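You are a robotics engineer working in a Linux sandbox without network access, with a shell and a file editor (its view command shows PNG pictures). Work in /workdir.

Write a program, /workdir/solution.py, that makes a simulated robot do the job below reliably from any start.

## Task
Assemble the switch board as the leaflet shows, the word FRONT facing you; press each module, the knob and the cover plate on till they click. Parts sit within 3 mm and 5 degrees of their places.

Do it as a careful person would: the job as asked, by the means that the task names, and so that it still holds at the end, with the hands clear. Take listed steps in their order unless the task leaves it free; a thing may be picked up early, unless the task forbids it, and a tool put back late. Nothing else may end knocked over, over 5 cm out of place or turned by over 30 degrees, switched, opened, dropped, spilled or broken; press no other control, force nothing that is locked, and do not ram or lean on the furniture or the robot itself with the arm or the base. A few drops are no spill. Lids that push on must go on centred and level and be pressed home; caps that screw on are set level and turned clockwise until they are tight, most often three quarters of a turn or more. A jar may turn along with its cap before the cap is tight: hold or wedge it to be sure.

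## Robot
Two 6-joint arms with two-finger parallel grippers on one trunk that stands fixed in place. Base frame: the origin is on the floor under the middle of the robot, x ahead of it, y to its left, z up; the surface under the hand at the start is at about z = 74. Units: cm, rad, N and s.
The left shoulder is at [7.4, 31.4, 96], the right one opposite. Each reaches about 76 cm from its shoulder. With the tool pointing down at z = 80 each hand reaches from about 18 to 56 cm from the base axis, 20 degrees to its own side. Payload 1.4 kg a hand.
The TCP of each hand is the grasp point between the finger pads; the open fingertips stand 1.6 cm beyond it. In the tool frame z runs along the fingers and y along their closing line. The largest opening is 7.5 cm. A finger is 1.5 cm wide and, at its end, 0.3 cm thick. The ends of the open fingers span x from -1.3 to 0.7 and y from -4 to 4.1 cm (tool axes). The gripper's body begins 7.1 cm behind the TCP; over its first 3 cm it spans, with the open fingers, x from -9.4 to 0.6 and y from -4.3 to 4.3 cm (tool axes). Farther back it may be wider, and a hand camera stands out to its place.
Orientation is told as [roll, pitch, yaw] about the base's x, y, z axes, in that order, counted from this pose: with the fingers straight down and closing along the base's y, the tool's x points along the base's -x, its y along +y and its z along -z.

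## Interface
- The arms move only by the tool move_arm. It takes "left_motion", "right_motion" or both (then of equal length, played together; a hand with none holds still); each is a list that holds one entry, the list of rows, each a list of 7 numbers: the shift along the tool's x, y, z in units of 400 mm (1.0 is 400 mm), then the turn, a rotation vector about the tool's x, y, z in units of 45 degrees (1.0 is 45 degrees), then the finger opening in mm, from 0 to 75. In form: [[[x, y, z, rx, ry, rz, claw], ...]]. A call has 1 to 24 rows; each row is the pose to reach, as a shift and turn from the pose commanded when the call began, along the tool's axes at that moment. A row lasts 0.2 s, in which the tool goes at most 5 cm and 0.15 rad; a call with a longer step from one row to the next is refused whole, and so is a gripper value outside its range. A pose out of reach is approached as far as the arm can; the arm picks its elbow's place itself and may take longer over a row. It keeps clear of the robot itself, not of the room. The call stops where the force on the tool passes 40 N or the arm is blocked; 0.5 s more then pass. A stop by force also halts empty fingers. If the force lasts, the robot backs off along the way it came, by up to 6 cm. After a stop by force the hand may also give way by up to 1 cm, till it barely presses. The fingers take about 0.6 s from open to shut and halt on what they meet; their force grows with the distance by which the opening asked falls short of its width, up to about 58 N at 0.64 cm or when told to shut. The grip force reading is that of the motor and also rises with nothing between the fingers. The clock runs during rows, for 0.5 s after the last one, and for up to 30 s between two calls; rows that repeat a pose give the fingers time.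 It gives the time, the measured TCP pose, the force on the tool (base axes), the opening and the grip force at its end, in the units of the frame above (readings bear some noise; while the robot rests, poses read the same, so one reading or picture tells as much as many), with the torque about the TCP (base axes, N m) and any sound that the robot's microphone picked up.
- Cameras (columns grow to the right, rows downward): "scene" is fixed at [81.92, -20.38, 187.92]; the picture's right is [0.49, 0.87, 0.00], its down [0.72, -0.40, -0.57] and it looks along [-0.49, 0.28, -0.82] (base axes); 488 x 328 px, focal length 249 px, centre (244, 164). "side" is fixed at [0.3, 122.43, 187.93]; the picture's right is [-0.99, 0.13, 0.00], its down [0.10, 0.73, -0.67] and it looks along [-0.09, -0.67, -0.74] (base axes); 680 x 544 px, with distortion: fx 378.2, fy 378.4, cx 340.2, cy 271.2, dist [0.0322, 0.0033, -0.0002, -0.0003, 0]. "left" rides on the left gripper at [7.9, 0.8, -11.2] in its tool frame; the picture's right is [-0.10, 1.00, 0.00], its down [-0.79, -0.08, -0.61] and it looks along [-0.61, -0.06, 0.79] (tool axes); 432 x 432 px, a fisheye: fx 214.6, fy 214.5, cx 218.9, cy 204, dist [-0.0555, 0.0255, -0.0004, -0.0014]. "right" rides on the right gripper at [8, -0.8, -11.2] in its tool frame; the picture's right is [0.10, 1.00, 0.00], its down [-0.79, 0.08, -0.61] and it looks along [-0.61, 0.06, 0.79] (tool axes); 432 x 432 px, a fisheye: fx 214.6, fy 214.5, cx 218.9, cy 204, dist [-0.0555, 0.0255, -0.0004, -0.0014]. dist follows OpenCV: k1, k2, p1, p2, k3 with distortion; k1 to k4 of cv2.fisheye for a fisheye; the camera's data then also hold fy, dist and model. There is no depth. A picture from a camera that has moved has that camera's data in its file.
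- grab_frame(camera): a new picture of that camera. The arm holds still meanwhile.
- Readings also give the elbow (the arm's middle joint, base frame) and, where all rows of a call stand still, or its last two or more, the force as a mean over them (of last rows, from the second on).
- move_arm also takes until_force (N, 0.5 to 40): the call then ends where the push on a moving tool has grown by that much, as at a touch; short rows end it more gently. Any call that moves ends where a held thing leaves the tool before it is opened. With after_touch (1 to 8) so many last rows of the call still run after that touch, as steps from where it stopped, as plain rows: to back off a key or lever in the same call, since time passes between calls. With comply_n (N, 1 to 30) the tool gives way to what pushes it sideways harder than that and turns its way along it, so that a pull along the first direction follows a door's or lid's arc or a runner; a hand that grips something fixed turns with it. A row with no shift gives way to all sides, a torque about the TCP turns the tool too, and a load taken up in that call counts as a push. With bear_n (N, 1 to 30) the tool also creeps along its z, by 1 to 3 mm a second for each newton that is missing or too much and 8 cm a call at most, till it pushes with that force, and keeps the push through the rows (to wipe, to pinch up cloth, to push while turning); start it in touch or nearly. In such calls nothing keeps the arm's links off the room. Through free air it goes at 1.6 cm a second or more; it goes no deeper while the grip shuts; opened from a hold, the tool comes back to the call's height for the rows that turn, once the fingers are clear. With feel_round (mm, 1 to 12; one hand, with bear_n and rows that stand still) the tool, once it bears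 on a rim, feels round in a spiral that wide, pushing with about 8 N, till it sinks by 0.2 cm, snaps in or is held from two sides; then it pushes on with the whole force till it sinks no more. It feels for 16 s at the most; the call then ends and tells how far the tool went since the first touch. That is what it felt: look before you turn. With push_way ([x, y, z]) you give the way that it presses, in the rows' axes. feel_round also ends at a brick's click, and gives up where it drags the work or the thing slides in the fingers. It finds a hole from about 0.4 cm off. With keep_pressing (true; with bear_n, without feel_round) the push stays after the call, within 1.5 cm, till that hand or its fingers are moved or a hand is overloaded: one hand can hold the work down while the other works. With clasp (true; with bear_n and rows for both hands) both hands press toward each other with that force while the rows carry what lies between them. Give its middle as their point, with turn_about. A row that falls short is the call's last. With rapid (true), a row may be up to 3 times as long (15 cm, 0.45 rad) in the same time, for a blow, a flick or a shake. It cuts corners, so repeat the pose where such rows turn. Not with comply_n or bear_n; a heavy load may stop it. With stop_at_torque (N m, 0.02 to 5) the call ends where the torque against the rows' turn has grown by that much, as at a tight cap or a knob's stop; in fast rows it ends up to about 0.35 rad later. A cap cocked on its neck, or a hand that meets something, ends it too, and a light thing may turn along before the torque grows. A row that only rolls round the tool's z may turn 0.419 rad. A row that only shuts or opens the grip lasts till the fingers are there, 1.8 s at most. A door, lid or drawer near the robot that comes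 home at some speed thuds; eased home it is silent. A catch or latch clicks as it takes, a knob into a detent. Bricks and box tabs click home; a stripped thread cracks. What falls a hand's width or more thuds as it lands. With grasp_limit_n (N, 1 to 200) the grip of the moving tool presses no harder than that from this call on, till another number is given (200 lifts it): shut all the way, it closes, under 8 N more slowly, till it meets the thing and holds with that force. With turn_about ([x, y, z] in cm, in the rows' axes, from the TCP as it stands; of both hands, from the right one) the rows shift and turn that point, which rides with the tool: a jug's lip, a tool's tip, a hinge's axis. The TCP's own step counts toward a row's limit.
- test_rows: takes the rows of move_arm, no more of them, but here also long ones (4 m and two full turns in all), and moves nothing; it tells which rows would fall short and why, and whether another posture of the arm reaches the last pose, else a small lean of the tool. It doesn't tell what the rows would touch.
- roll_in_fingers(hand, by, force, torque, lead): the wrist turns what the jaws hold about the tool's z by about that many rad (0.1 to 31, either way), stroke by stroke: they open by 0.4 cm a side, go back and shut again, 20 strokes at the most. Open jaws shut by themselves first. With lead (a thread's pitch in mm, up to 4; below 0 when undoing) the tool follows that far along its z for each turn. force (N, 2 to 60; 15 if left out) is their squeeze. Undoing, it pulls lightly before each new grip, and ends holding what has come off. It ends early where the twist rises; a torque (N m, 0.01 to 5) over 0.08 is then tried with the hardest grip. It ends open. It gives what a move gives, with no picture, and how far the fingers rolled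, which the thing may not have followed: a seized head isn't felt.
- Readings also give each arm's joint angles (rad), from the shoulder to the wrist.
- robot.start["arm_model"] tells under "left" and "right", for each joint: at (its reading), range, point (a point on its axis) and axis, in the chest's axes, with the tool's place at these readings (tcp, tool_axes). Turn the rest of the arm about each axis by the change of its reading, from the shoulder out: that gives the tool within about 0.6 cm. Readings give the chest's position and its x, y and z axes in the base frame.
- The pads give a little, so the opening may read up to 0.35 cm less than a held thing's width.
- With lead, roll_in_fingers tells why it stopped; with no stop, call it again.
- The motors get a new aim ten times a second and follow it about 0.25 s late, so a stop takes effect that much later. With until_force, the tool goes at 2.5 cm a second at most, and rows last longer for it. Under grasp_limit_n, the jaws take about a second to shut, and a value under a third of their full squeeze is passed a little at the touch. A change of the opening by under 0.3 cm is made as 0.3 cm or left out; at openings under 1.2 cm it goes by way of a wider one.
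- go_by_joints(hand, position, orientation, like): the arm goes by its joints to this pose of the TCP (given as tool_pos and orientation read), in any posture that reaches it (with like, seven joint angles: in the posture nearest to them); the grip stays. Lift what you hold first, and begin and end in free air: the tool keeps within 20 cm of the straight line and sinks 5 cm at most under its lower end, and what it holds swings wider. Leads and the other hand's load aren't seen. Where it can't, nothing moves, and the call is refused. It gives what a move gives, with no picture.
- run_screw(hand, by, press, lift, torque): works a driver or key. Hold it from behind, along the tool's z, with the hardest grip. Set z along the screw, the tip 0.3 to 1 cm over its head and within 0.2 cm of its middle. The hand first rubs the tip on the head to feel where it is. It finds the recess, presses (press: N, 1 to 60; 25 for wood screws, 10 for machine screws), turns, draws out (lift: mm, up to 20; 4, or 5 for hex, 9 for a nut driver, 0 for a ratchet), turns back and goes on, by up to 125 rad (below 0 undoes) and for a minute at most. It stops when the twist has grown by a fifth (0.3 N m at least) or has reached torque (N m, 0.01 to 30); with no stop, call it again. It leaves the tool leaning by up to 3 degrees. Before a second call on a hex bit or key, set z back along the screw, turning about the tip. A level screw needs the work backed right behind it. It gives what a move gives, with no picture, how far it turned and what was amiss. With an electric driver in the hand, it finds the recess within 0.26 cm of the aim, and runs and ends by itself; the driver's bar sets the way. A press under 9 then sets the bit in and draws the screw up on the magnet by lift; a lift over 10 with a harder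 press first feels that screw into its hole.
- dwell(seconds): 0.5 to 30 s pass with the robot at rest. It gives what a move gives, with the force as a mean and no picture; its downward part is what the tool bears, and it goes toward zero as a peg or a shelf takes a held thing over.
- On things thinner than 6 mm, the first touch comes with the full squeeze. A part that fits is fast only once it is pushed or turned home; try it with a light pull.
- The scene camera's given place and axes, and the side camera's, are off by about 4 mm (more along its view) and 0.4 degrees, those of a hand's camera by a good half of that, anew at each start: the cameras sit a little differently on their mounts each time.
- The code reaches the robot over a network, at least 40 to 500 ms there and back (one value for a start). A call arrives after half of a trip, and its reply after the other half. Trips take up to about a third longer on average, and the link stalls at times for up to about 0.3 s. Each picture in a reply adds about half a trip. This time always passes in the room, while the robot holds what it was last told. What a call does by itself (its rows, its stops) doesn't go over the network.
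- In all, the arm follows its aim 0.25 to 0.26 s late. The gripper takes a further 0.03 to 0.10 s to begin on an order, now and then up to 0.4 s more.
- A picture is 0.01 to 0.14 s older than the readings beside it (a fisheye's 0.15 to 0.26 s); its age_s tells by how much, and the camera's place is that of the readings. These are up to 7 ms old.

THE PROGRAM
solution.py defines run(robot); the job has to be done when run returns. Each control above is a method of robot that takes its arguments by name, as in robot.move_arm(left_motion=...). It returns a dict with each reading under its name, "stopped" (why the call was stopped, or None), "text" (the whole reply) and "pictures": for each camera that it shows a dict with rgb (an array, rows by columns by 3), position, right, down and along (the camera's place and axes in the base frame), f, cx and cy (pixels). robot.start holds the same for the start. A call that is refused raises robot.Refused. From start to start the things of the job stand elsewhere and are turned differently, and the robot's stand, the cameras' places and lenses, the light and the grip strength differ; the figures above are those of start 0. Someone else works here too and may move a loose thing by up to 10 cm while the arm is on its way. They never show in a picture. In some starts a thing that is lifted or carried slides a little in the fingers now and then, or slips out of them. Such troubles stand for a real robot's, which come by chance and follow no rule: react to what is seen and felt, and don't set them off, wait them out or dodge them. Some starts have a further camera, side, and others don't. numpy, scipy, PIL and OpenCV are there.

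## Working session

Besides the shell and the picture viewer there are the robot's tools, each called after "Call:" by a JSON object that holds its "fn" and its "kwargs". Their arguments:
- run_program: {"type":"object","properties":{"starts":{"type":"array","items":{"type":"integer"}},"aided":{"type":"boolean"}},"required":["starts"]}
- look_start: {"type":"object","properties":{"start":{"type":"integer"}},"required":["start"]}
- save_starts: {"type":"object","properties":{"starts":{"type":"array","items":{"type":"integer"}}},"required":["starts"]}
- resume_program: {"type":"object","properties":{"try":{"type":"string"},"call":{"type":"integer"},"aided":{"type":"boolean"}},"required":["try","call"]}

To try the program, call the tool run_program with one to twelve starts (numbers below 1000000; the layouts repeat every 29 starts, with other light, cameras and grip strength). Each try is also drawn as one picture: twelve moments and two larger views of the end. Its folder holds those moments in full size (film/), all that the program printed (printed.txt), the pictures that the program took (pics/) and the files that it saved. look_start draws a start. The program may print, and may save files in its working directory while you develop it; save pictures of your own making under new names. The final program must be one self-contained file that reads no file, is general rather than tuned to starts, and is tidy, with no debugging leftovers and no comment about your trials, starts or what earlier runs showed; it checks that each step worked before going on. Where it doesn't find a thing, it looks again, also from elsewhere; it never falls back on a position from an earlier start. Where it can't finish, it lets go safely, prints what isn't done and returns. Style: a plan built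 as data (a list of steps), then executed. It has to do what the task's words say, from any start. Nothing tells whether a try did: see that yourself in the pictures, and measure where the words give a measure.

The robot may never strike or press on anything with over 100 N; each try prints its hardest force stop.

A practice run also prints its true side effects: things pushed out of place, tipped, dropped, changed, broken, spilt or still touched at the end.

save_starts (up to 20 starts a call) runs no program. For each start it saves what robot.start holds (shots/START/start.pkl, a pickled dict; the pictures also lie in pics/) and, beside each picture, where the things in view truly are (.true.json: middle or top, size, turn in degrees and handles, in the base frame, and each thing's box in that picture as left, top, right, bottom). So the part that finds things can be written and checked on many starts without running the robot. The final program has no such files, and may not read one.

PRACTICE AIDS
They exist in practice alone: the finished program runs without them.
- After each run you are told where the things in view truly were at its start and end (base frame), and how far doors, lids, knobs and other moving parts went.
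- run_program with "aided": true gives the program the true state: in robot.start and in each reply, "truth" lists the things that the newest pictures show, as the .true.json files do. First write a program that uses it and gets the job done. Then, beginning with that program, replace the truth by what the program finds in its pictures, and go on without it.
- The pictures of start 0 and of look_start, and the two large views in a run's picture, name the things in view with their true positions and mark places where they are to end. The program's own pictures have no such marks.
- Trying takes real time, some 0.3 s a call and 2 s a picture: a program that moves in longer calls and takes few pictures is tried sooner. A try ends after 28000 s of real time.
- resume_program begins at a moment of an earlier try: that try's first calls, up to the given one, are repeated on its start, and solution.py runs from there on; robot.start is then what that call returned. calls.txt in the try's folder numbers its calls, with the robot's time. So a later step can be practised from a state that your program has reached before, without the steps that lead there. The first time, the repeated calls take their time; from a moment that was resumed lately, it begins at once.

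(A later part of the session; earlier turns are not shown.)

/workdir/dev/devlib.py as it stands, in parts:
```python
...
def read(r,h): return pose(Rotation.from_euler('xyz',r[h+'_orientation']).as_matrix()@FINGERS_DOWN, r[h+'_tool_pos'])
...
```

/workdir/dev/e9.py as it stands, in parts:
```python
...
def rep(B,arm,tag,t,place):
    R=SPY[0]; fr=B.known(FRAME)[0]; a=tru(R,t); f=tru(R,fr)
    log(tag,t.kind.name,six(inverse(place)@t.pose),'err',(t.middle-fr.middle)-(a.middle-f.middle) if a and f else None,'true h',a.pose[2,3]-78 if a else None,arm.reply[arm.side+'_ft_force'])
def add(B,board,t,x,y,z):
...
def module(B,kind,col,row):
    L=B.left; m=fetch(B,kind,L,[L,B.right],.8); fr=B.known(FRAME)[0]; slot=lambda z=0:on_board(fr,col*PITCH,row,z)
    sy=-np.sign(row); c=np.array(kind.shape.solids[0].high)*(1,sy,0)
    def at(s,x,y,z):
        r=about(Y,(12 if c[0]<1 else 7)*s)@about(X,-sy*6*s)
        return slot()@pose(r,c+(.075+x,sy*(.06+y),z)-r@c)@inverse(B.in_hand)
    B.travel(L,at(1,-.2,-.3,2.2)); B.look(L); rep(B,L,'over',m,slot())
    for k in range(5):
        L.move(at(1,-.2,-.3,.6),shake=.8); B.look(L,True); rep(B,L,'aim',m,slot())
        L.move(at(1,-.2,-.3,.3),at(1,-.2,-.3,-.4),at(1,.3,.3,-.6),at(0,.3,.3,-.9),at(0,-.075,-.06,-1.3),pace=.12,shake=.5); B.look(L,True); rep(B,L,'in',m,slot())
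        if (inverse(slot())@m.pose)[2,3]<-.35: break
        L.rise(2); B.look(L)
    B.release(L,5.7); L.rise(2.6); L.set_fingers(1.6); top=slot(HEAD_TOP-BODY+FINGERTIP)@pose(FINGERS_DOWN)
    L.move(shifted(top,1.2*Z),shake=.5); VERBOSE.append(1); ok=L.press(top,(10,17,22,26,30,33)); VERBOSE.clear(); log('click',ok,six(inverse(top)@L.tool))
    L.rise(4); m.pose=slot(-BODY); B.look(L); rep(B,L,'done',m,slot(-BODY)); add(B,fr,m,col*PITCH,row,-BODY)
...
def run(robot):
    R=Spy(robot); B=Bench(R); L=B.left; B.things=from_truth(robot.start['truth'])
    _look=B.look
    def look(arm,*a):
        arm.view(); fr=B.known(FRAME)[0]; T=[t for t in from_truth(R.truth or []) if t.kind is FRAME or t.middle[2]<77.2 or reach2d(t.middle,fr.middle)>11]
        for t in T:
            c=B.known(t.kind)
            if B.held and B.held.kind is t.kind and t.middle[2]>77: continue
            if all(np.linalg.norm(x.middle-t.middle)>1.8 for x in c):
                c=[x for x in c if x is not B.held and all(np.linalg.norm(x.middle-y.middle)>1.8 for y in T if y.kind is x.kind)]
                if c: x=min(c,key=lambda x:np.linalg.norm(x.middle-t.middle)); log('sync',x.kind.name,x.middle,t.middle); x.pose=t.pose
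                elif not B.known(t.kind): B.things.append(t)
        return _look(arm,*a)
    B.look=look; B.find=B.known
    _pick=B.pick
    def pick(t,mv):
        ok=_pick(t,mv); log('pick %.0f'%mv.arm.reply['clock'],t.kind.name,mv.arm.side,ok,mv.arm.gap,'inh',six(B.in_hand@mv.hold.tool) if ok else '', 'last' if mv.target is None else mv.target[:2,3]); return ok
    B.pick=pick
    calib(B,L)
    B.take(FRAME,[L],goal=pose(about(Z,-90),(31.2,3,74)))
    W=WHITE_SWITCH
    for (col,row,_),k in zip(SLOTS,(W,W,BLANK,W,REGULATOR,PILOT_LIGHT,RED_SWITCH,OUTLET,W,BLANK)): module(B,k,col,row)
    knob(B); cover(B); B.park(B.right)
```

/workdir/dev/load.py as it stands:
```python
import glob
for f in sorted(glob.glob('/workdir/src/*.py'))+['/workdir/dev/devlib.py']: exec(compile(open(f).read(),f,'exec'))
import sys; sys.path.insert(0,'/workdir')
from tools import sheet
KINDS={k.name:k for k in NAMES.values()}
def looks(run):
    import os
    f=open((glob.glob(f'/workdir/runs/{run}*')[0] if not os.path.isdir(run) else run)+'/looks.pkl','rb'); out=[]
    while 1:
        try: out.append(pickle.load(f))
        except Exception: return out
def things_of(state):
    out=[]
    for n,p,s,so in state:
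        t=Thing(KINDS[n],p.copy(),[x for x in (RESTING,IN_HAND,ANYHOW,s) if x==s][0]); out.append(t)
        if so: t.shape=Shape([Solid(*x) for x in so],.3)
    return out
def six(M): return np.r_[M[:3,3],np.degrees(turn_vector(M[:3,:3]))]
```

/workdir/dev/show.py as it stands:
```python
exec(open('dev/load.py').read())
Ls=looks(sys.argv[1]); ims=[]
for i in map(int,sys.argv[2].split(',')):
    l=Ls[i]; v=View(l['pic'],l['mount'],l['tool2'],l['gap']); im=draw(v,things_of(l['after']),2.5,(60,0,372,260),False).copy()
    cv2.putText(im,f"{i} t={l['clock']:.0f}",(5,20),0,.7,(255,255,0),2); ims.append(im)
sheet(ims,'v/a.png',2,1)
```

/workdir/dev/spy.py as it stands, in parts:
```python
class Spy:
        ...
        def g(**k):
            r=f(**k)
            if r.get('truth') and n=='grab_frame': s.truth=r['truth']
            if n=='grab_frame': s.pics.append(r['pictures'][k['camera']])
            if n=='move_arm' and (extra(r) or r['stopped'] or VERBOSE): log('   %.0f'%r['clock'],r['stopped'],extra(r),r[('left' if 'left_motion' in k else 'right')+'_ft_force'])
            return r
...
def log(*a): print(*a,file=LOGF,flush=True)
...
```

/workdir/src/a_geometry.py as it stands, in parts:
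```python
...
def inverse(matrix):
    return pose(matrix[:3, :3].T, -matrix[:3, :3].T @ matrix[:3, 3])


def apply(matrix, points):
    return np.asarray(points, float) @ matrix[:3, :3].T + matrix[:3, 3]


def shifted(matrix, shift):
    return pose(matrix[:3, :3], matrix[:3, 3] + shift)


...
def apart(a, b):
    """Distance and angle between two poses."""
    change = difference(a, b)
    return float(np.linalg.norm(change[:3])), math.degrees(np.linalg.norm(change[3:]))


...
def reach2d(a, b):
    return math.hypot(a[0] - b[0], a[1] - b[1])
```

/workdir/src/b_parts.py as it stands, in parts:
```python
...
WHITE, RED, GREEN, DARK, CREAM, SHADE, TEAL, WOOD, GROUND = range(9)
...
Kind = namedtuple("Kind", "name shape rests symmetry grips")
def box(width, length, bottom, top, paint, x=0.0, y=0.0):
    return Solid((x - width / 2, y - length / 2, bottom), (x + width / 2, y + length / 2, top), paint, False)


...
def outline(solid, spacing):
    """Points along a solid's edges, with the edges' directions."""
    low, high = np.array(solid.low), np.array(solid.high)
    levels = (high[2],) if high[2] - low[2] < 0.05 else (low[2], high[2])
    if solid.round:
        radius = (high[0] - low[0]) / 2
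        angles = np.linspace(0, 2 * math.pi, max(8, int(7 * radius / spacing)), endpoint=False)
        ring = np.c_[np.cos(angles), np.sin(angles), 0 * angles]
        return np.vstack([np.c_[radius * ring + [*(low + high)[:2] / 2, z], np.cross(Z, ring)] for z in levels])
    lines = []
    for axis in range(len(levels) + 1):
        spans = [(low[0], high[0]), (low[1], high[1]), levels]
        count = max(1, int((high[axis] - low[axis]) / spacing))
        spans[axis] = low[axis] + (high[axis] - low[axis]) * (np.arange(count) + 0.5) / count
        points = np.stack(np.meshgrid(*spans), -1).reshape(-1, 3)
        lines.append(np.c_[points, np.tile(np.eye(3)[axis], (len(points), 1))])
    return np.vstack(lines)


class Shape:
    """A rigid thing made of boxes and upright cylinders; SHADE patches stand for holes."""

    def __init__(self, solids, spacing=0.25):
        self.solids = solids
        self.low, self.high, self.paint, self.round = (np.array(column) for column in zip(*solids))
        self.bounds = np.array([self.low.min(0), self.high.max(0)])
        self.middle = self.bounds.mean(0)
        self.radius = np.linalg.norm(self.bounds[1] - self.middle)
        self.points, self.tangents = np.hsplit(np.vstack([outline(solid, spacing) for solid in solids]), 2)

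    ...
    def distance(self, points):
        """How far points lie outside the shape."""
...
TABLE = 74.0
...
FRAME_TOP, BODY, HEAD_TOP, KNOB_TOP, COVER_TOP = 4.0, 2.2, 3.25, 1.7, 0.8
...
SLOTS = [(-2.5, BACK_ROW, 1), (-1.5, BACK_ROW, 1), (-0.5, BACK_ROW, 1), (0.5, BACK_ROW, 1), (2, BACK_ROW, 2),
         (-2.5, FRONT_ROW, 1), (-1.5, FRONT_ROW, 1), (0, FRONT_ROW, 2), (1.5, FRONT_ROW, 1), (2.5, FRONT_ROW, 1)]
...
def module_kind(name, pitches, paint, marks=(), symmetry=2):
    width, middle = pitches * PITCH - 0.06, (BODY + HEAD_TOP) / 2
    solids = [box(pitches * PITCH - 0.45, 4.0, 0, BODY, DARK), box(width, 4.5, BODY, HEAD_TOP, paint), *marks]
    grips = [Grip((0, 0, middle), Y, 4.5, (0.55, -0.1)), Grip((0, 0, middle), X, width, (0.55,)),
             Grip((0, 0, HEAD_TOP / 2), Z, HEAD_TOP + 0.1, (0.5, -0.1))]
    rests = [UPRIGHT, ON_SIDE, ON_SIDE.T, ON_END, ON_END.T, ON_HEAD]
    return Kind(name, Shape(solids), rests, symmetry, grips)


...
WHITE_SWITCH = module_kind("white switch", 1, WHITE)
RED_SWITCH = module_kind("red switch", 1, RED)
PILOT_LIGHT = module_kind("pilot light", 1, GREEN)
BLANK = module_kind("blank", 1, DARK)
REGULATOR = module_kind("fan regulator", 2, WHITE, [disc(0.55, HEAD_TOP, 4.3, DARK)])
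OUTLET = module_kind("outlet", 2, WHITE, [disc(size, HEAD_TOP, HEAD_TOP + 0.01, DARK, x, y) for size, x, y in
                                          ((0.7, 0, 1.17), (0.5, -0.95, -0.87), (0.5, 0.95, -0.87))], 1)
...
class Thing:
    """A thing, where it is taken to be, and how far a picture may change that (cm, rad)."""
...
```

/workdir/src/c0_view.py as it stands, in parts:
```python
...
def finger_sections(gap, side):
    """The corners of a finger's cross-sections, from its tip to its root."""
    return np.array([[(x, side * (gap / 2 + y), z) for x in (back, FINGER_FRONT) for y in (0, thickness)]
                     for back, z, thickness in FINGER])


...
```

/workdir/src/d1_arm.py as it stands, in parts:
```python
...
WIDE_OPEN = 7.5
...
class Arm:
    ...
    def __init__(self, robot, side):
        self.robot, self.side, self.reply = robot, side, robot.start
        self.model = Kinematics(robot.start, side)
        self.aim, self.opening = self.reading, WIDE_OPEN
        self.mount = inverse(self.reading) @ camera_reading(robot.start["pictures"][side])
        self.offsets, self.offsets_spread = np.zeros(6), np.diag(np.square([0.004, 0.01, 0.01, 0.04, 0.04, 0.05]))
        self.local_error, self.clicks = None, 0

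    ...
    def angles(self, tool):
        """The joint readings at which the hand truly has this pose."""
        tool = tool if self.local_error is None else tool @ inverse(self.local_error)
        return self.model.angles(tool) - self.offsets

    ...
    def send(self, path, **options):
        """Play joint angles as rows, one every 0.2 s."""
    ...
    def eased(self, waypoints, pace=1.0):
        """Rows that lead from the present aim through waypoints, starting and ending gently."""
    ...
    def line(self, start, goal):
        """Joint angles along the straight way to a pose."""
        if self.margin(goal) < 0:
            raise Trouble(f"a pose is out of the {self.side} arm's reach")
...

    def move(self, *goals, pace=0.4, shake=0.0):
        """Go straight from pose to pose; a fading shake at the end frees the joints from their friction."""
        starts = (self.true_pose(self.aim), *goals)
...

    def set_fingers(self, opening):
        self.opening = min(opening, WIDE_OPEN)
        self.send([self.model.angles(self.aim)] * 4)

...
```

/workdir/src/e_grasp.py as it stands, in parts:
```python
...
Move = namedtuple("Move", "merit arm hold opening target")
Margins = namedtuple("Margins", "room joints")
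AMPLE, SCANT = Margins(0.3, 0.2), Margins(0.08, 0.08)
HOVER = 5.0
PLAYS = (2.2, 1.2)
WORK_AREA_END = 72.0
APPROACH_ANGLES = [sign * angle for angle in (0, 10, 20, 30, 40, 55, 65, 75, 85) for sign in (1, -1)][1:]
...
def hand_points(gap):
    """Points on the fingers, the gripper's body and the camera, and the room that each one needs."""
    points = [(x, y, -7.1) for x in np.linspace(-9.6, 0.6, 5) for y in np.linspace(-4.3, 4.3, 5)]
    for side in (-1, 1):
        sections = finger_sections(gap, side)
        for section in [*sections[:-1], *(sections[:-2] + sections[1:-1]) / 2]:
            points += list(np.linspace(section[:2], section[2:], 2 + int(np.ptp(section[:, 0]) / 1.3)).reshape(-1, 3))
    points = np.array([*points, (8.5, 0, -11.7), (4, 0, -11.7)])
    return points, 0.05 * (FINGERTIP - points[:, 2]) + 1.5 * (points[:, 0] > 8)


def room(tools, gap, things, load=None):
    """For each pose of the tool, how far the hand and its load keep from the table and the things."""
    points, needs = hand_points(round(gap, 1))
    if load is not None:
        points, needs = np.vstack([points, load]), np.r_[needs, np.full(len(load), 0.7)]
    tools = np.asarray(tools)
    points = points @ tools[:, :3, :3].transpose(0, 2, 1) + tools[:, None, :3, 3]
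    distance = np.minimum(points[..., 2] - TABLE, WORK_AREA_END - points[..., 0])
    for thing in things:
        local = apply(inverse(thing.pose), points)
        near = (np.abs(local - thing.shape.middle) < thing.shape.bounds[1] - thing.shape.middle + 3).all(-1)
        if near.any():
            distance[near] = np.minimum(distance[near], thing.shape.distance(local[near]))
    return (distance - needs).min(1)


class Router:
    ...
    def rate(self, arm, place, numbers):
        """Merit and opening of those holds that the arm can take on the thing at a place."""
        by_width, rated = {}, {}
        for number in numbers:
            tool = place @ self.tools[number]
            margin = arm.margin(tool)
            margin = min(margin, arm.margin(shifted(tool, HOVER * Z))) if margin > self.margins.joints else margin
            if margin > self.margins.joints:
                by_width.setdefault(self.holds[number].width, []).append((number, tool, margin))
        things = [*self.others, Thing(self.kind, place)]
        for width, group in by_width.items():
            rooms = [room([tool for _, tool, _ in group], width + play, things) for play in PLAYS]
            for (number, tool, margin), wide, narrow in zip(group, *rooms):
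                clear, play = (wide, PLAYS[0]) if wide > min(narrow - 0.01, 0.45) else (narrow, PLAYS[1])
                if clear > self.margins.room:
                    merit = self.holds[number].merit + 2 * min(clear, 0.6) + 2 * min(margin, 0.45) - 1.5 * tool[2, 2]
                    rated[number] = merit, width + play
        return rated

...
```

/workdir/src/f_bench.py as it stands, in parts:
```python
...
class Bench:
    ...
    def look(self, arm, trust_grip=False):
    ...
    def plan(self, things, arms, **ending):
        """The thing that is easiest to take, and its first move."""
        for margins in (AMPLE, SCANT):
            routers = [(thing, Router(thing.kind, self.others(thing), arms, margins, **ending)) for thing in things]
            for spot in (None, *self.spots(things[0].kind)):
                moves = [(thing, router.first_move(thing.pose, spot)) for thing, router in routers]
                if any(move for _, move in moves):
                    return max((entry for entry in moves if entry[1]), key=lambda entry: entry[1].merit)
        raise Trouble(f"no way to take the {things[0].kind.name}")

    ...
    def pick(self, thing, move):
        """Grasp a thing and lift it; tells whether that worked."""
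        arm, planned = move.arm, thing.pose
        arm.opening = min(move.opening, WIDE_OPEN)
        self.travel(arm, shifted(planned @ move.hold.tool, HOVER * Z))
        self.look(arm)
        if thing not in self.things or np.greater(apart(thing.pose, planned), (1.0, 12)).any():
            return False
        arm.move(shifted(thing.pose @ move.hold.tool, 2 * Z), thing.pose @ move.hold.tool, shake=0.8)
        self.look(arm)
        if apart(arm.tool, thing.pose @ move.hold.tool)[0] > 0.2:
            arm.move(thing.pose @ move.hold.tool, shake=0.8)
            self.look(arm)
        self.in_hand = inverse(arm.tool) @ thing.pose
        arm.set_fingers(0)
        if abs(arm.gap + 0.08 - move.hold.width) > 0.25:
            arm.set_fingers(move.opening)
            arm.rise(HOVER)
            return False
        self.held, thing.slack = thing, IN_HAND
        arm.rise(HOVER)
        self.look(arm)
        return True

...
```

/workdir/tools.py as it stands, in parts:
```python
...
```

View /workdir/v/a.png

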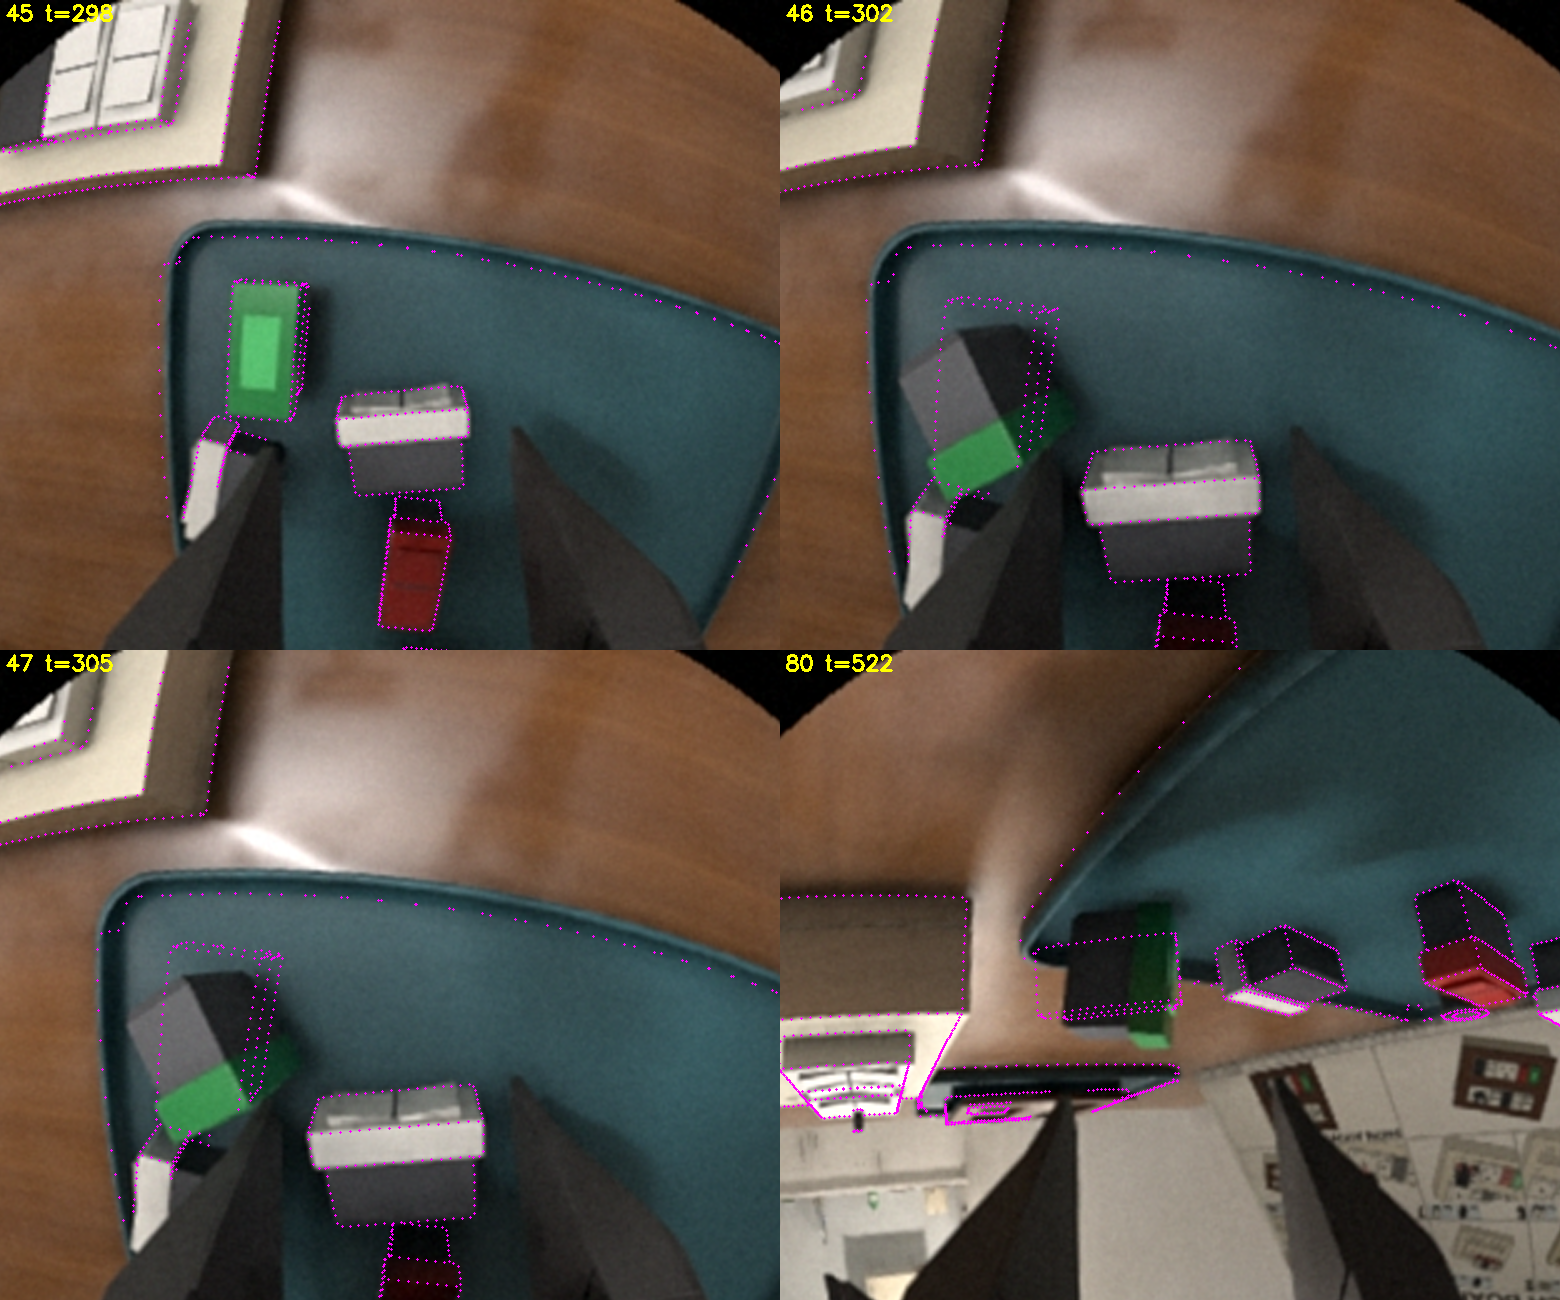

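```bash
cd /workdir && python3 - <<'EOF'
exec(open('dev/load.py').read())
Ls=looks('013'); th=things_of(Ls[45]['after']); g=[t for t in th if t.kind is PILOT_LIGHT]; w=min([t for t in th if t.kind is WHITE_SWITCH],key=lambda t:reach2d(t.middle,(47.9,17.8)))
print(g[0].middle,w.middle)
for i in (45,46,47):
    l=Ls[i]; T=l['tool2']; print(i,l['gap'],T[:3,3],T[:3,2],T[:3,1],room([T],l['gap'],g), six(inverse(w.pose)@T))
    S=finger_sections(l['gap'],-1); P=np.array([(1-a)*((1-b)*S[k][1]+b*S[k][3])+a*((1-b)*S[k+1][1]+b*S[k+1][3]) for k in range(4) for a in np.linspace(0,1,9) for b in np.linspace(0,1,15)])
    d=g[0].shape.distance(apply(inverse(g[0].pose)@T,P)); print('  dense',d.min(),P[d.argmin()])
print(hand_points(6.7)[0].shape)
EOF
python3 -c "
from tools import *
import glob
f=sorted(glob.glob('runs/013_start30/pics/*_right.png'))+sorted(glob.glob('runs/013_start30/film/*'))
print(f[:20])"
```

```text
[44.32 13.17 75.99] [47.62 18.25 75.44]
45 6.71 [46.57 17.92 81.71] [-0.15 -0.03 -0.99] [-0.23  0.97  0.  ] [2.56] [  6.15  -0.09   3.26  -0.07 -86.07  -0.18]
  dense 2.5538418617732987 [ 0.17 -3.66  1.6 ]
46 6.71 [46.46 18.03 76.42] [-0.16 -0.03 -0.99] [-0.23  0.97  0.  ] [0.19] [  0.87   0.05   2.88  -0.18 -85.37  -0.19]
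  dense 0.19356848049423042 [ 0.65 -3.72  1.41]
47 6.71 [46.55 17.95 76.66] [-0.17 -0.04 -0.99] [-0.22  0.98 -0.  ] [0.18] [  1.12  -0.04   2.83  -0.39 -85.09   0.43]
  dense 0.17764214829577613 [ 0.65 -3.65  1.6 ]
(215, 3)
['runs/013_start30/pics/000_right.png', 'runs/013_start30/film/00_0s.png', 'runs/013_start30/film/01_34s.png', 'runs/013_start30/film/02_59s.png', 'runs/013_start30/film/03_88s.png', 'runs/013_start30/film/04_120s.png', 'runs/013_start30/film/05_157s.png', 'runs/013_start30/film/06_208s.png', 'runs/013_start30/film/07_262s.png', 'runs/013_start30/film/08_333s.png', 'runs/013_start30/film/09_419s.png', 'runs/013_start30/film/10_521s.png', 'runs/013_start30/film/11_613s.png']
```

```bash
cd /workdir && python3 - <<'EOF'
p='src/e_grasp.py'; s=open(p).read()
s=s.replace('''Margins = namedtuple("Margins", "room joints")
AMPLE, SCANT = Margins(0.3, 0.2), Margins(0.08, 0.08)
HOVER = 5.0
PLAYS = (2.2, 1.2)
''','''Margins = namedtuple("Margins", "floor things joints")
MARGINS = [Margins(0.3, 0.5, 0.2), Margins(0.25, 0.3, 0.14), Margins(0.08, 0.1, 0.08)]
HOVER = 5.0
PLAYS = (2.2, 1.4, 0.9)
''')
s=s.replace('''        for section in [*sections[:-1], *(sections[:-2] + sections[1:-1]) / 2]:
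            points += list(np.linspace(section[:2], section[2:], 2 + int(np.ptp(section[:, 0]) / 1.3)).reshape(-1, 3))
''','''        for lower, upper, spacing in zip(sections, sections[1:], (0.5, 0.75, 1, 1.6)):
            for section in np.linspace(lower, upper, round(1.6 / spacing), endpoint=spacing > 1):
                count = 2 + int(np.ptp(section[:, 0]) / spacing)
                points += list(np.linspace(section[:2], section[2:], count).reshape(-1, 3))
''').replace("endpoint=spacing > 1","endpoint=False")
s=s.replace('''def room(tools, gap, things, load=None):''','''def room(tools, gap, things, load=None, floor=TABLE):''').replace("points[..., 2] - TABLE","points[..., 2] - floor")
a=s.index("        things = [*self.others, Thing(self.kind, place)]"); b=s.index("        return rated")
s=s[:a]+'''        trays = [thing for thing in self.others if not thing.kind.grips]
        loose = [Thing(self.kind, place), *(thing for thing in self.others if thing.kind.grips)]
        for width, group in by_width.items():
            for opening in (min(width + play, WIDE_OPEN) for play in PLAYS):
                tools = [tool for _, tool, _ in group]
                rooms = zip(room(tools, opening, trays), room(tools, opening, loose, floor=0)) if group else ()
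                for (number, tool, margin), (below, beside) in zip(group, rooms):
                    merit = (self.holds[number].merit + 2 * min(below, 0.6) + 3 * min(beside, 0.9)
                             + 2 * min(margin, 0.45) - 1.5 * tool[2, 2])
                    if below > self.margins.floor and beside > self.margins.things:
                        rated[number] = max((merit, opening), rated.get(number, ()))
'''+s[b:]
open(p,'w').write(s)
p='src/b_parts.py'; s=open(p).read()
s=s.replace('''    def __init__(self, solids, spacing=0.25):
        self.solids = solids
''','''    def __init__(self, solids, spacing=0.25, bulk=None):
        self.solids, self.bulk = solids, Shape(bulk) if bulk else self
''')
s=s.replace("return Kind(name, Shape(solids), rests, symmetry, grips)","return Kind(name, Shape(solids, bulk=[box(width, 4.5, 0, HEAD_TOP + 0.1, DARK), *marks]), rests, symmetry, grips)")
open(p,'w').write(s)
p='src/e_grasp.py'; s=open(p).read()
s=s.replace("thing.shape.distance(local[near])","thing.shape.bulk.distance(local[near])")
open(p,'w').write(s)
p='src/f_bench.py'; s=open(p).read()
s=s.replace("for margins in (AMPLE, SCANT):","for margins in MARGINS:").replace("arm.opening = min(move.opening, WIDE_OPEN)","arm.opening = move.opening")
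s=s.replace('''        arm.move(shifted(thing.pose @ move.hold.tool, 2 * Z), thing.pose @ move.hold.tool, shake=0.8)
        self.look(arm)
        if apart(arm.tool, thing.pose @ move.hold.tool)[0] > 0.2:
            arm.move(thing.pose @ move.hold.tool, shake=0.8)
            self.look(arm)
''','''        arm.move(shifted(thing.pose @ move.hold.tool, 3.2 * Z))
        self.look(arm)
        arm.go_on(thing.pose @ move.hold.tool)
        self.look(arm)
        log('grasp err',six(inverse(thing.pose @ move.hold.tool)@arm.tool))
        if apart(arm.tool, thing.pose @ move.hold.tool)[0] > 0.25:
            arm.move(thing.pose @ move.hold.tool, shake=0.8)
            self.look(arm)
''')
open(p,'w').write(s)
p='src/d1_arm.py'; s=open(p).read()
s=s.replace('''    def set_fingers(''','''    def go_on(self, *goals, pace=0.3):
        """Go on from pose to pose, aiming off by as much as the joints trail at present."""
        trail = self.model.angles(self.aim) - self.model.angles(self.reading)
        lines = [self.line(start, goal) for start, goal in zip((self.tool, *goals), goals)]
        path = self.eased(np.vstack(lines) + trail, pace)
        self.send(path + path[-1:] * 2)

    def set_fingers(''')
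open(p,'w').write(s)
p='dev/e9.py'; s=open(p).read()
s=s.replace("for (col,row,_),k in zip(SLOTS,(W,W,BLANK,W,REGULATOR,PILOT_LIGHT,RED_SWITCH,OUTLET,W,BLANK)):","for (col,row,_),k in list(zip(SLOTS,(W,W,BLANK,W,REGULATOR,PILOT_LIGHT,RED_SWITCH,OUTLET,W,BLANK)))[3:8]:")
s=s.replace("(t.middle-fr.middle)-(a.middle-f.middle)","(t.pose-fr.pose-a.pose+f.pose)[:3,3]")
s=s.replace("L.move(at(1,-.2,-.3,.6),shake=.8); B.look(L,True)","L.move(at(1,-.2,-.3,.9)); B.look(L,True); rep(B,L,'pre',m,at(1,-.2,-.3,.9)@B.in_hand); L.go_on(at(1,-.2,-.3,.25)); B.look(L,True)").replace("rep(B,L,'aim',m,slot())\n        L.move(at(1,-.2,-.3,.3),at","rep(B,L,'aim',m,at(1,-.2,-.3,.25)@B.in_hand)\n        L.go_on(at").replace("pace=.12,shake=.5)","pace=.12)")
s=s.replace("B.look(L); rep(B,L,'over',m,slot())","B.look(L)")
open(p,'w').write(s)
EOF
./mk.sh devlib spy aid e9; python3 -c "
exec(open('dev/load.py').read()); print(hand_points(5.0)[0].shape)"
```

```text
(203, 3)
```

Call:
{"fn": "run_program", "kwargs": {"starts": [30], "aided": true}}

```text
start 30: the program ran to its end; ended at 691 s after 543 calls; force stops 0; side effects: none; picture: runs/014_start30/film.png
truly, at the start (base frame, cm): switch board frame middle [46.1, -3.1, 76.0], turned 177.0 degrees; white switch module middle [52.8, 24.8, 76.1], turned -90.0 degrees; white switch module middle [44.6, 30.8, 76.1], turned -90.0 degrees; black blank module middle [41.7, 39.0, 75.0], turned 104.0 degrees; white switch module middle [50.7, 11.3, 75.5], turned 79.0 degrees; fan regulator module middle [61.0, 29.8, 76.5], turned -90.0 degrees; green pilot light module middle [44.6, 12.8, 76.0], turned -90.0 degrees; red switch module middle [52.8, 18.8, 76.1], turned -90.0 degrees; three-pin outlet module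 middle [61.0, 21.3, 76.0], turned -90.0 degrees; white switch module middle [47.9, 17.8, 75.5], turned 13.0 degrees; black blank module middle [43.3, 23.3, 75.4], turned -98.0 degrees; round fan knob middle [62.8, 13.4, 75.2], turned -36.0 degrees; brown cover plate middle [52.5, -29.3, 76.6], turned -87.0 degrees; module tray middle [52.8, 21.8, 74.7], turned -90.0 degrees; cover tray middle [52.5, -29.3, 75.1], turned -87.0 degrees
truly, at the end (base frame, cm): switch board frame middle [30.4, 2.7, 76.0], turned -91.0 degrees; white switch module middle [52.8, 24.8, 76.1], turned -90.0 degrees; white switch module middle [34.2, 1.5, 77.5], turned -91.0 degrees; black blank module middle [41.7, 39.0, 75.0], turned 104.0 degrees; white switch module middle [50.8, 11.3, 75.5], turned 79.0 degrees; fan regulator module middle [34.2, -1.9, 78.0], turned 89.0 degrees; green pilot light module middle [26.6, 8.3, 77.5], turned -91.0 degrees; red switch module middle [26.6, 6.1, 77.5], turned -91.0 degrees; three-pin outlet module middle [26.5, 2.7, 77.5], turned -91.0 degrees; white switch module middle [47.9, 17.8, 75.5], turned 12.0 degrees; black blank module middle [43.3, 23.3, 75.4], turned -98.0 degrees; round fan knob middle [34.2, -1.9, 80.0], turned -59.0 degrees; brown cover plate middle [31.8, 3.0, 79.7], turned 84.0 degrees; cover tray middle [52.5, -29.3, 75.1], turned -87.0 degrees; yellow t-shirt middle [40.4, 71.7, 76.8], its own corners (two of the hem, then the upper outer ends) [[38.1, 66.6, 74.1], [32.6, 76.8, 74.2], [32.2, 76.1, 74.2], [45.1, 69.3, 74.1]], the middle of its top edge [46.2, 76.5, 74.5], 19% lying open; module tray middle [52.8, 21.8, 74.7], turned -90.0 degrees
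```

```bash
cd /workdir && cut -c1-170 runs/014_start30/log.txt | sed 's/  */ /g' | grep -v "None \[\]" | grep -v "^offsets\|^done [wfpro]" | tail -120
```

```text
grasp err [-0.02 -0.09 0.03 0.2 -0.03 0.46]
pick 29 frame left True 1.89 inh [-0. -0.14 -0.04 0.07 -0.18 -0.03] [31.2 3. ]
sync cover tray [ 53.46 -30.96 74.7 ] [ 52.5 -29.3 74.7]
grasp err [ 0.23 0.15 -0.14 -0.17 -0.36 -0.28]
pick 62 white switch left True 4.41 inh [-0.13 0.07 0.15 -0.42 -0.83 -0.41] last
pre white switch [ 0.11 -0.11 0.01 -0.25 -0.36 -0.01] err [ 0.29 0.67 -0.33] true h 1.5948523866258313 [0.9, -1.5, 0.0]
aim white switch [ 0.12 0.12 0.32 0.26 -0.4 0.07] err [ 0.28 0.59 -0.36] true h 1.2948523866258341 [-0.8, 0.4, 0.6]
in white switch [ 0.24 0.04 -1.03 0.51 0.03 0.19] err [ 0.09 -0.13 -0.28] true h -0.7497334665236792 [1.0, -2.0, 2.4]
 93 None ['heard: snap'] [0.5, -2.4, 25.3]
click True [-0.12 -0.11 -0.51 -0.15 0.15 0.07]
grasp err [-0.2 -0. -0.27 -0.03 -0.31 0.09]
pick 116 fan regulator left True 4.36 inh [ 0.14 -0.14 -0.28 0.41 -2.46 0.04] [29.85 30. ]
grasp err [-0.02 -0.05 -0.11 -0.08 0.18 0. ]
pick 144 fan regulator left True 4.42 inh [ 0.02 -0.15 -0.01 -0.18 -0.56 -0.17] last
pre fan regulator [ 0.08 -0.08 -0.03 -0.43 -0.39 0.2 ] err [ 0.27 -0.15 0.05] true h 1.2826633310237554 [-3.4, 5.8, -0.4]
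aim fan regulator [ 0.01 0.07 0.18 0.19 0.2 -0.11] err [ 0.29 -0.12 0.03] true h 0.8826633310237497 [-0.3, 0.6, 0.3]
in fan regulator [ 0.04 0.06 -1.41 0.76 0.77 0.05] err [0.06 0.06 0.07] true h -1.4486902780910498 [-0.5, -0.7, -0.2]
 176 None ['heard: snap'] [-1.0, -0.1, 21.2]
click True [ 0.04 -0.19 -0.3 0.1 0.36 -0.13]
sync cover tray [ 53.21 -31.2 74.7 ] [ 52.5 -29.3 74.7]
grasp err [ 0.04 0.07 -0.07 0.05 -0.01 -0.1 ]
pick 195 pilot light left True 2.09 inh [-0.05 -0.15 -0.04 -0.13 0.36 -0.12] [29.99 30. ]
grasp err [-0. 0.09 -0.01 0.07 0.42 0.22]
pick 224 pilot light left True 4.41 inh [ 0.02 -0.15 -0.17 -0.14 -1.25 0.01] last
pre pilot light [ 0.27 0.07 0.22 0.36 -0.72 0.05] err [-0.19 0.77 0.02] true h 1.399012051644604 [0.4, 0.4, -0.5]
aim pilot light [-0.01 -0.05 -0.1 0.04 0.24 0.07] err [-0.23 0.74 0.01] true h 0.5062223866230369 [0.3, -0.2, 0.0]
in pilot light [ 0.05 0. -0.66 0.28 0.41 -0.25] err [-0.06 0.01 0.06] true h -0.7489948645815048 [0.9, -2.8, 2.6]
 256 None ['heard: snap'] [0.8, 0.8, 17.2]
click True [ 0.01 0.19 -0.47 -0.62 0.21 0.07]
sync cover [ 52.1 -27.42 76.6 ] [ 52.5 -29.3 76.6]
grasp err [ 0.06 0.04 0.08 -0.01 -0.15 -0.66]
pick 274 red switch left True 2.11 inh [-0.06 -0.17 -0.07 -0.3 -0.24 0.35] [30.61 30. ]
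sync cover [ 51.63 -27.31 76.6 ] [ 52.5 -29.3 76.6]
grasp err [-0.03 -0.03 -0.1 0.05 0.36 -0.01]
pick 301 red switch left True 4.42 inh [ 0.05 0.04 -0.09 -0.35 -1.36 0.4 ] last
pre red switch [ 0.2 0.01 0.26 -0.03 -0.86 0.1 ] err [-0.15 0.65 -0.02] true h 1.5019824790170162 [1.0, -0.8, 1.3]
aim red switch [ 0.05 0.02 -0. -0.01 -0.01 0.03] err [-0.15 0.74 -0.09] true h 0.7019824790170048 [0.2, 0.4, 0.2]
in red switch [ 0.1 0.02 -0.71 0.7 0.23 -0.19] err [-0.04 -0.04 0.02] true h -0.7489339472834189 [0.1, -1.9, 3.6]
 337 None ['heard: snap'] [-0.8, 0.2, 25.0]
click True [-0.05 0.45 -0.59 -1. 0.11 0.13]
grasp err [ 0.17 0.16 0.18 -0.32 0.05 -0.44]
pick 359 outlet left True 4.36 inh [-0.13 -0.17 -0.09 0.21 -1.48 -0.15] [30.64 30. ]
grasp err [ 0.01 0.06 0.08 -0.05 0.24 -0.5 ]
pick 387 outlet left True 4.42 inh [-0.01 -0.17 -0.26 0.3 -0.45 -0.04] last
pre outlet [ 0.2 0.1 0.22 -0.09 -0.52 0.36] err [-0.05 0.52 0.16] true h 1.3750672075298525 [0.0, 0.5, 0.0]
aim outlet [-0.02 -0.09 -0.07 -0.15 0.01 0.08] err [-0.06 0.57 0.17] true h 0.47506720752984677 [0.0, -0.6, 0.1]
in outlet [-0.01 -0.28 0.24 0.1 0.04 -0.79] err [0.07 0.11 0.19] true h 0.05100513541849239 [0.9, -0.9, 7.8]
pre outlet [ 0.28 0.11 0.05 0.11 -0.42 -0.1 ] err [-0.06 0.54 0.19] true h 1.1750672075298496 [-1.8, 2.6, 0.4]
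aim outlet [ 0.13 0.03 0.04 0.05 0.2 -0.01] err [-0.04 0.5 0.15] true h 0.5750672075298553 [-0.5, 1.0, 0.7]
in outlet [-0.01 -0.01 -1.32 -0.19 -0.21 0.17] err [0.04 0.08 0.13] true h -1.4497486970080473 [1.6, -2.0, -0.1]
 434 None ['heard: snap'] [-1.2, -0.3, 29.5]
click True [ 0.15 -0.18 -0.29 0.07 0.47 -0.28]
sync cover [ 52.81 -27.45 76.6 ] [ 52.5 -29.3 76.6]
grasp err [ 0.18 -0.01 -0.05 0.03 -0.05 0.35]
pick 453 knob left True 2.6 inh [-0.25 -0.01 -0.13 -0.11 3.24 -0.28] [31.08 30. ]
sync cover [ 52.12 -26.91 76.6 ] [ 52.5 -29.3 76.6]
grasp err [ 0.06 0.09 -0.05 0.06 0.08 1.56]
sync module tray [54.8 21.52 74.57] [52.8 21.8 74.7]
pick 480 knob left True 2.59 inh [-0.12 -0.19 0.18 -0.21 3.48 -1.54] last
sync cover [ 52.52 -27.2 76.6 ] [ 52.5 -29.3 76.6]
aim (0, 0) knob [0.09 0.05 0.4 0.09 0.11 0.02] err [ 0.06 -0.12 -0.42] true h 2.9511648954586036 [-0.2, -1.4, 0.6]
in knob [ 0.15 0.04 -0.73 0.23 -0.35 0. ] err [ 0.05 -0.09 -0.44] true h 1.8511648954586093 [0.3, 0.4, -0.8]
aim (0.15, 0) knob [0.09 0.1 0.47 0.1 0.14 0.22] err [ 0.01 -0.13 -0.45] true h 3.051164895458612 [-2.6, 1.3, 0.4]
in knob [ 0.21 0.03 -0.83 0.28 -0.25 0.04] err [ 0.03 -0.15 -0.44] true h 1.7511648954586008 [-2.0, 2.6, -0.8]
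sync cover tray [ 52.63 -31.14 74.7 ] [ 52.5 -29.3 74.7]
aim (0, 0.15) knob [-0.05 0.16 0.41 0.1 0.06 0.03] err [ 0.07 -0.07 -0.41] true h 2.9511648954586036 [-4.7, 5.1, 0.2]
in knob [ 0.04 0.23 -0.46 0.36 -0.23 0.03] err [ 0.04 -0.08 -0.48] true h 2.1511648954586065 [-3.0, 2.9, 0.0]
aim (-0.25, 0) knob [-0.24 -0.04 0.28 -0.04 0.29 -0.02] err [ 0.08 -0.09 -0.45] true h 2.8511648954586093 [2.2, -3.5, 0.0]
in knob [-0.11 0.07 -0.49 0.4 -0.21 -0.1 ] err [ 0.09 -0.12 -0.41] true h 2.051164895458612 [1.7, -2.8, 1.8]
aim (0, -0.25) knob [ 0.08 -0.24 0.28 0.07 -0.16 -0.1 ] err [ 0.09 -0.1 -0.44] true h 2.8511648954586093 [-5.5, 4.1, -0.8]
in knob [ 0.13 -0.08 -0.63 0.52 -0.16 0.02] err [ 0.04 -0.06 -0.45] true h 1.9511648954586036 [-1.4, 1.2, -1.4]
sync cover tray [ 52.46 -31.13 74.7 ] [ 52.5 -29.3 74.7]
aim (0, 0) knob [ 0.06 0.09 0.3 0.09 0.07 -0.1 ] err [ 0.02 -0.08 -0.41] true h 2.8511648954586093 [0.9, -1.7, -0.7]
in knob [ 0.18 -0.01 -0.91 0.17 -0.28 0.17] err [ 0.01 -0.11 -0.43] true h 1.6511648954586065 [5.6, -5.9, -0.5]
 572 None ['heard: snap'] [-1.2, 1.3, 21.3]
click True [ 0.11 -0.1 -0.32 0.04 0.35 -0.01]
done knob [-0.01 0.02 0.1 -0.26 -0.98 0.02] err [0.06 0.14 0.03] true h 1.1500000000000057 [2.0, -2.0, -2.0]
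sync cover [ 50.95 -30.28 76.62] [ 52.5 -29.3 76.6]
sync cover tray [ 50.81 -30.32 74.69] [ 52.5 -29.3 74.7]
sync frame [29.24 1.97 77.4 ] [30.4 2.7 76. ]
pick 607 cover right False 5.1 inh last
sync cover [ 50.52 -30.04 76.6 ] [ 52.5 -29.3 76.6]
pick 609 cover right False 5.1 inh last
grasp err [ 0.09 0.11 -0.53 -0.12 -0.04 0.1 ]
pick 624 cover right False 5.06 inh last
grasp err [-0.01 -0.02 -0.11 0.1 -0.1 -0.54]
pick 634 cover right True 2.9 inh [ 0. -0. 0.06 -0.17 0.84 0.18] last
over cover [ 0.15 0.49 4.65 -0.35 -1.52 -1.27] err [-1.79 0.15 0.55] true h 4.099999999999994 [-1.5, -1.6, -1.2]
aim cover [ 0.01 0.34 3.18 -0.13 0.71 -0.09] err [-1.84 0.11 0.48] true h 2.7000609219374354 [-3.3, -5.4, 1.2]
aim cover [-0.03 0.33 2.97 -0.52 3.12 0.06] err [-1.73 0.04 0.37] true h 2.6009743798960727 [-0.6, 0.0, 4.2]
aim cover [-0.03 0.29 3.1 0.56 0.98 0.05] err [-1.79 0.06 0.4 ] true h 2.7002436691923606 [-2.4, -0.8, 4.1]
in cover [-0.02 0.18 2.67 -1.23 2.12 0.22] err [-1.68 0.03 0.36] true h 2.3029815393434774 [-3.3, -1.6, 9.5]
free cover [-0.13 -0.1 2.45 -1.49 4.25 -0.44] err [-1.3 -0.43 1.15] true h 1.2999999999999972 [0.1, 0.9, -1.2]
click False [-0.07 0.01 -1.24 0.7 -0.13 -0.05]
done cover [-0.01 -0.15 2.44 -2.21 4.68 -0.54] err [-1.25 -0.31 1.14] true h 1.2999999999999972 [-0.2, 0.0, -1.5]
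```

```bash
cd /workdir && python3 - <<'EOF'
exec(open('dev/load.py').read())
Ls=looks('014'); print([(i,round(l['clock'])) for i,l in enumerate(Ls) if l['side']=='right' or 478<l['clock']<495])
EOF
n=$(python3 -c "
exec(open('dev/load.py').read())
Ls=looks('014'); n=len(Ls); k=[i for i,l in enumerate(Ls) if 484<l['clock']][1]; print(f'{k},{n-8},{n-7},{n-1}')"); python3 dev/show.py 014 $n
```

```text
[(94, 480), (95, 487), (96, 490), (97, 493), (115, 589), (116, 592), (117, 598), (118, 607), (119, 609), (120, 611), (121, 613), (122, 615), (123, 618), (124, 626), (125, 627), (126, 630), (127, 634), (128, 644), (129, 648), (130, 651), (131, 655), (132, 660), (133, 664), (134, 684)]
```

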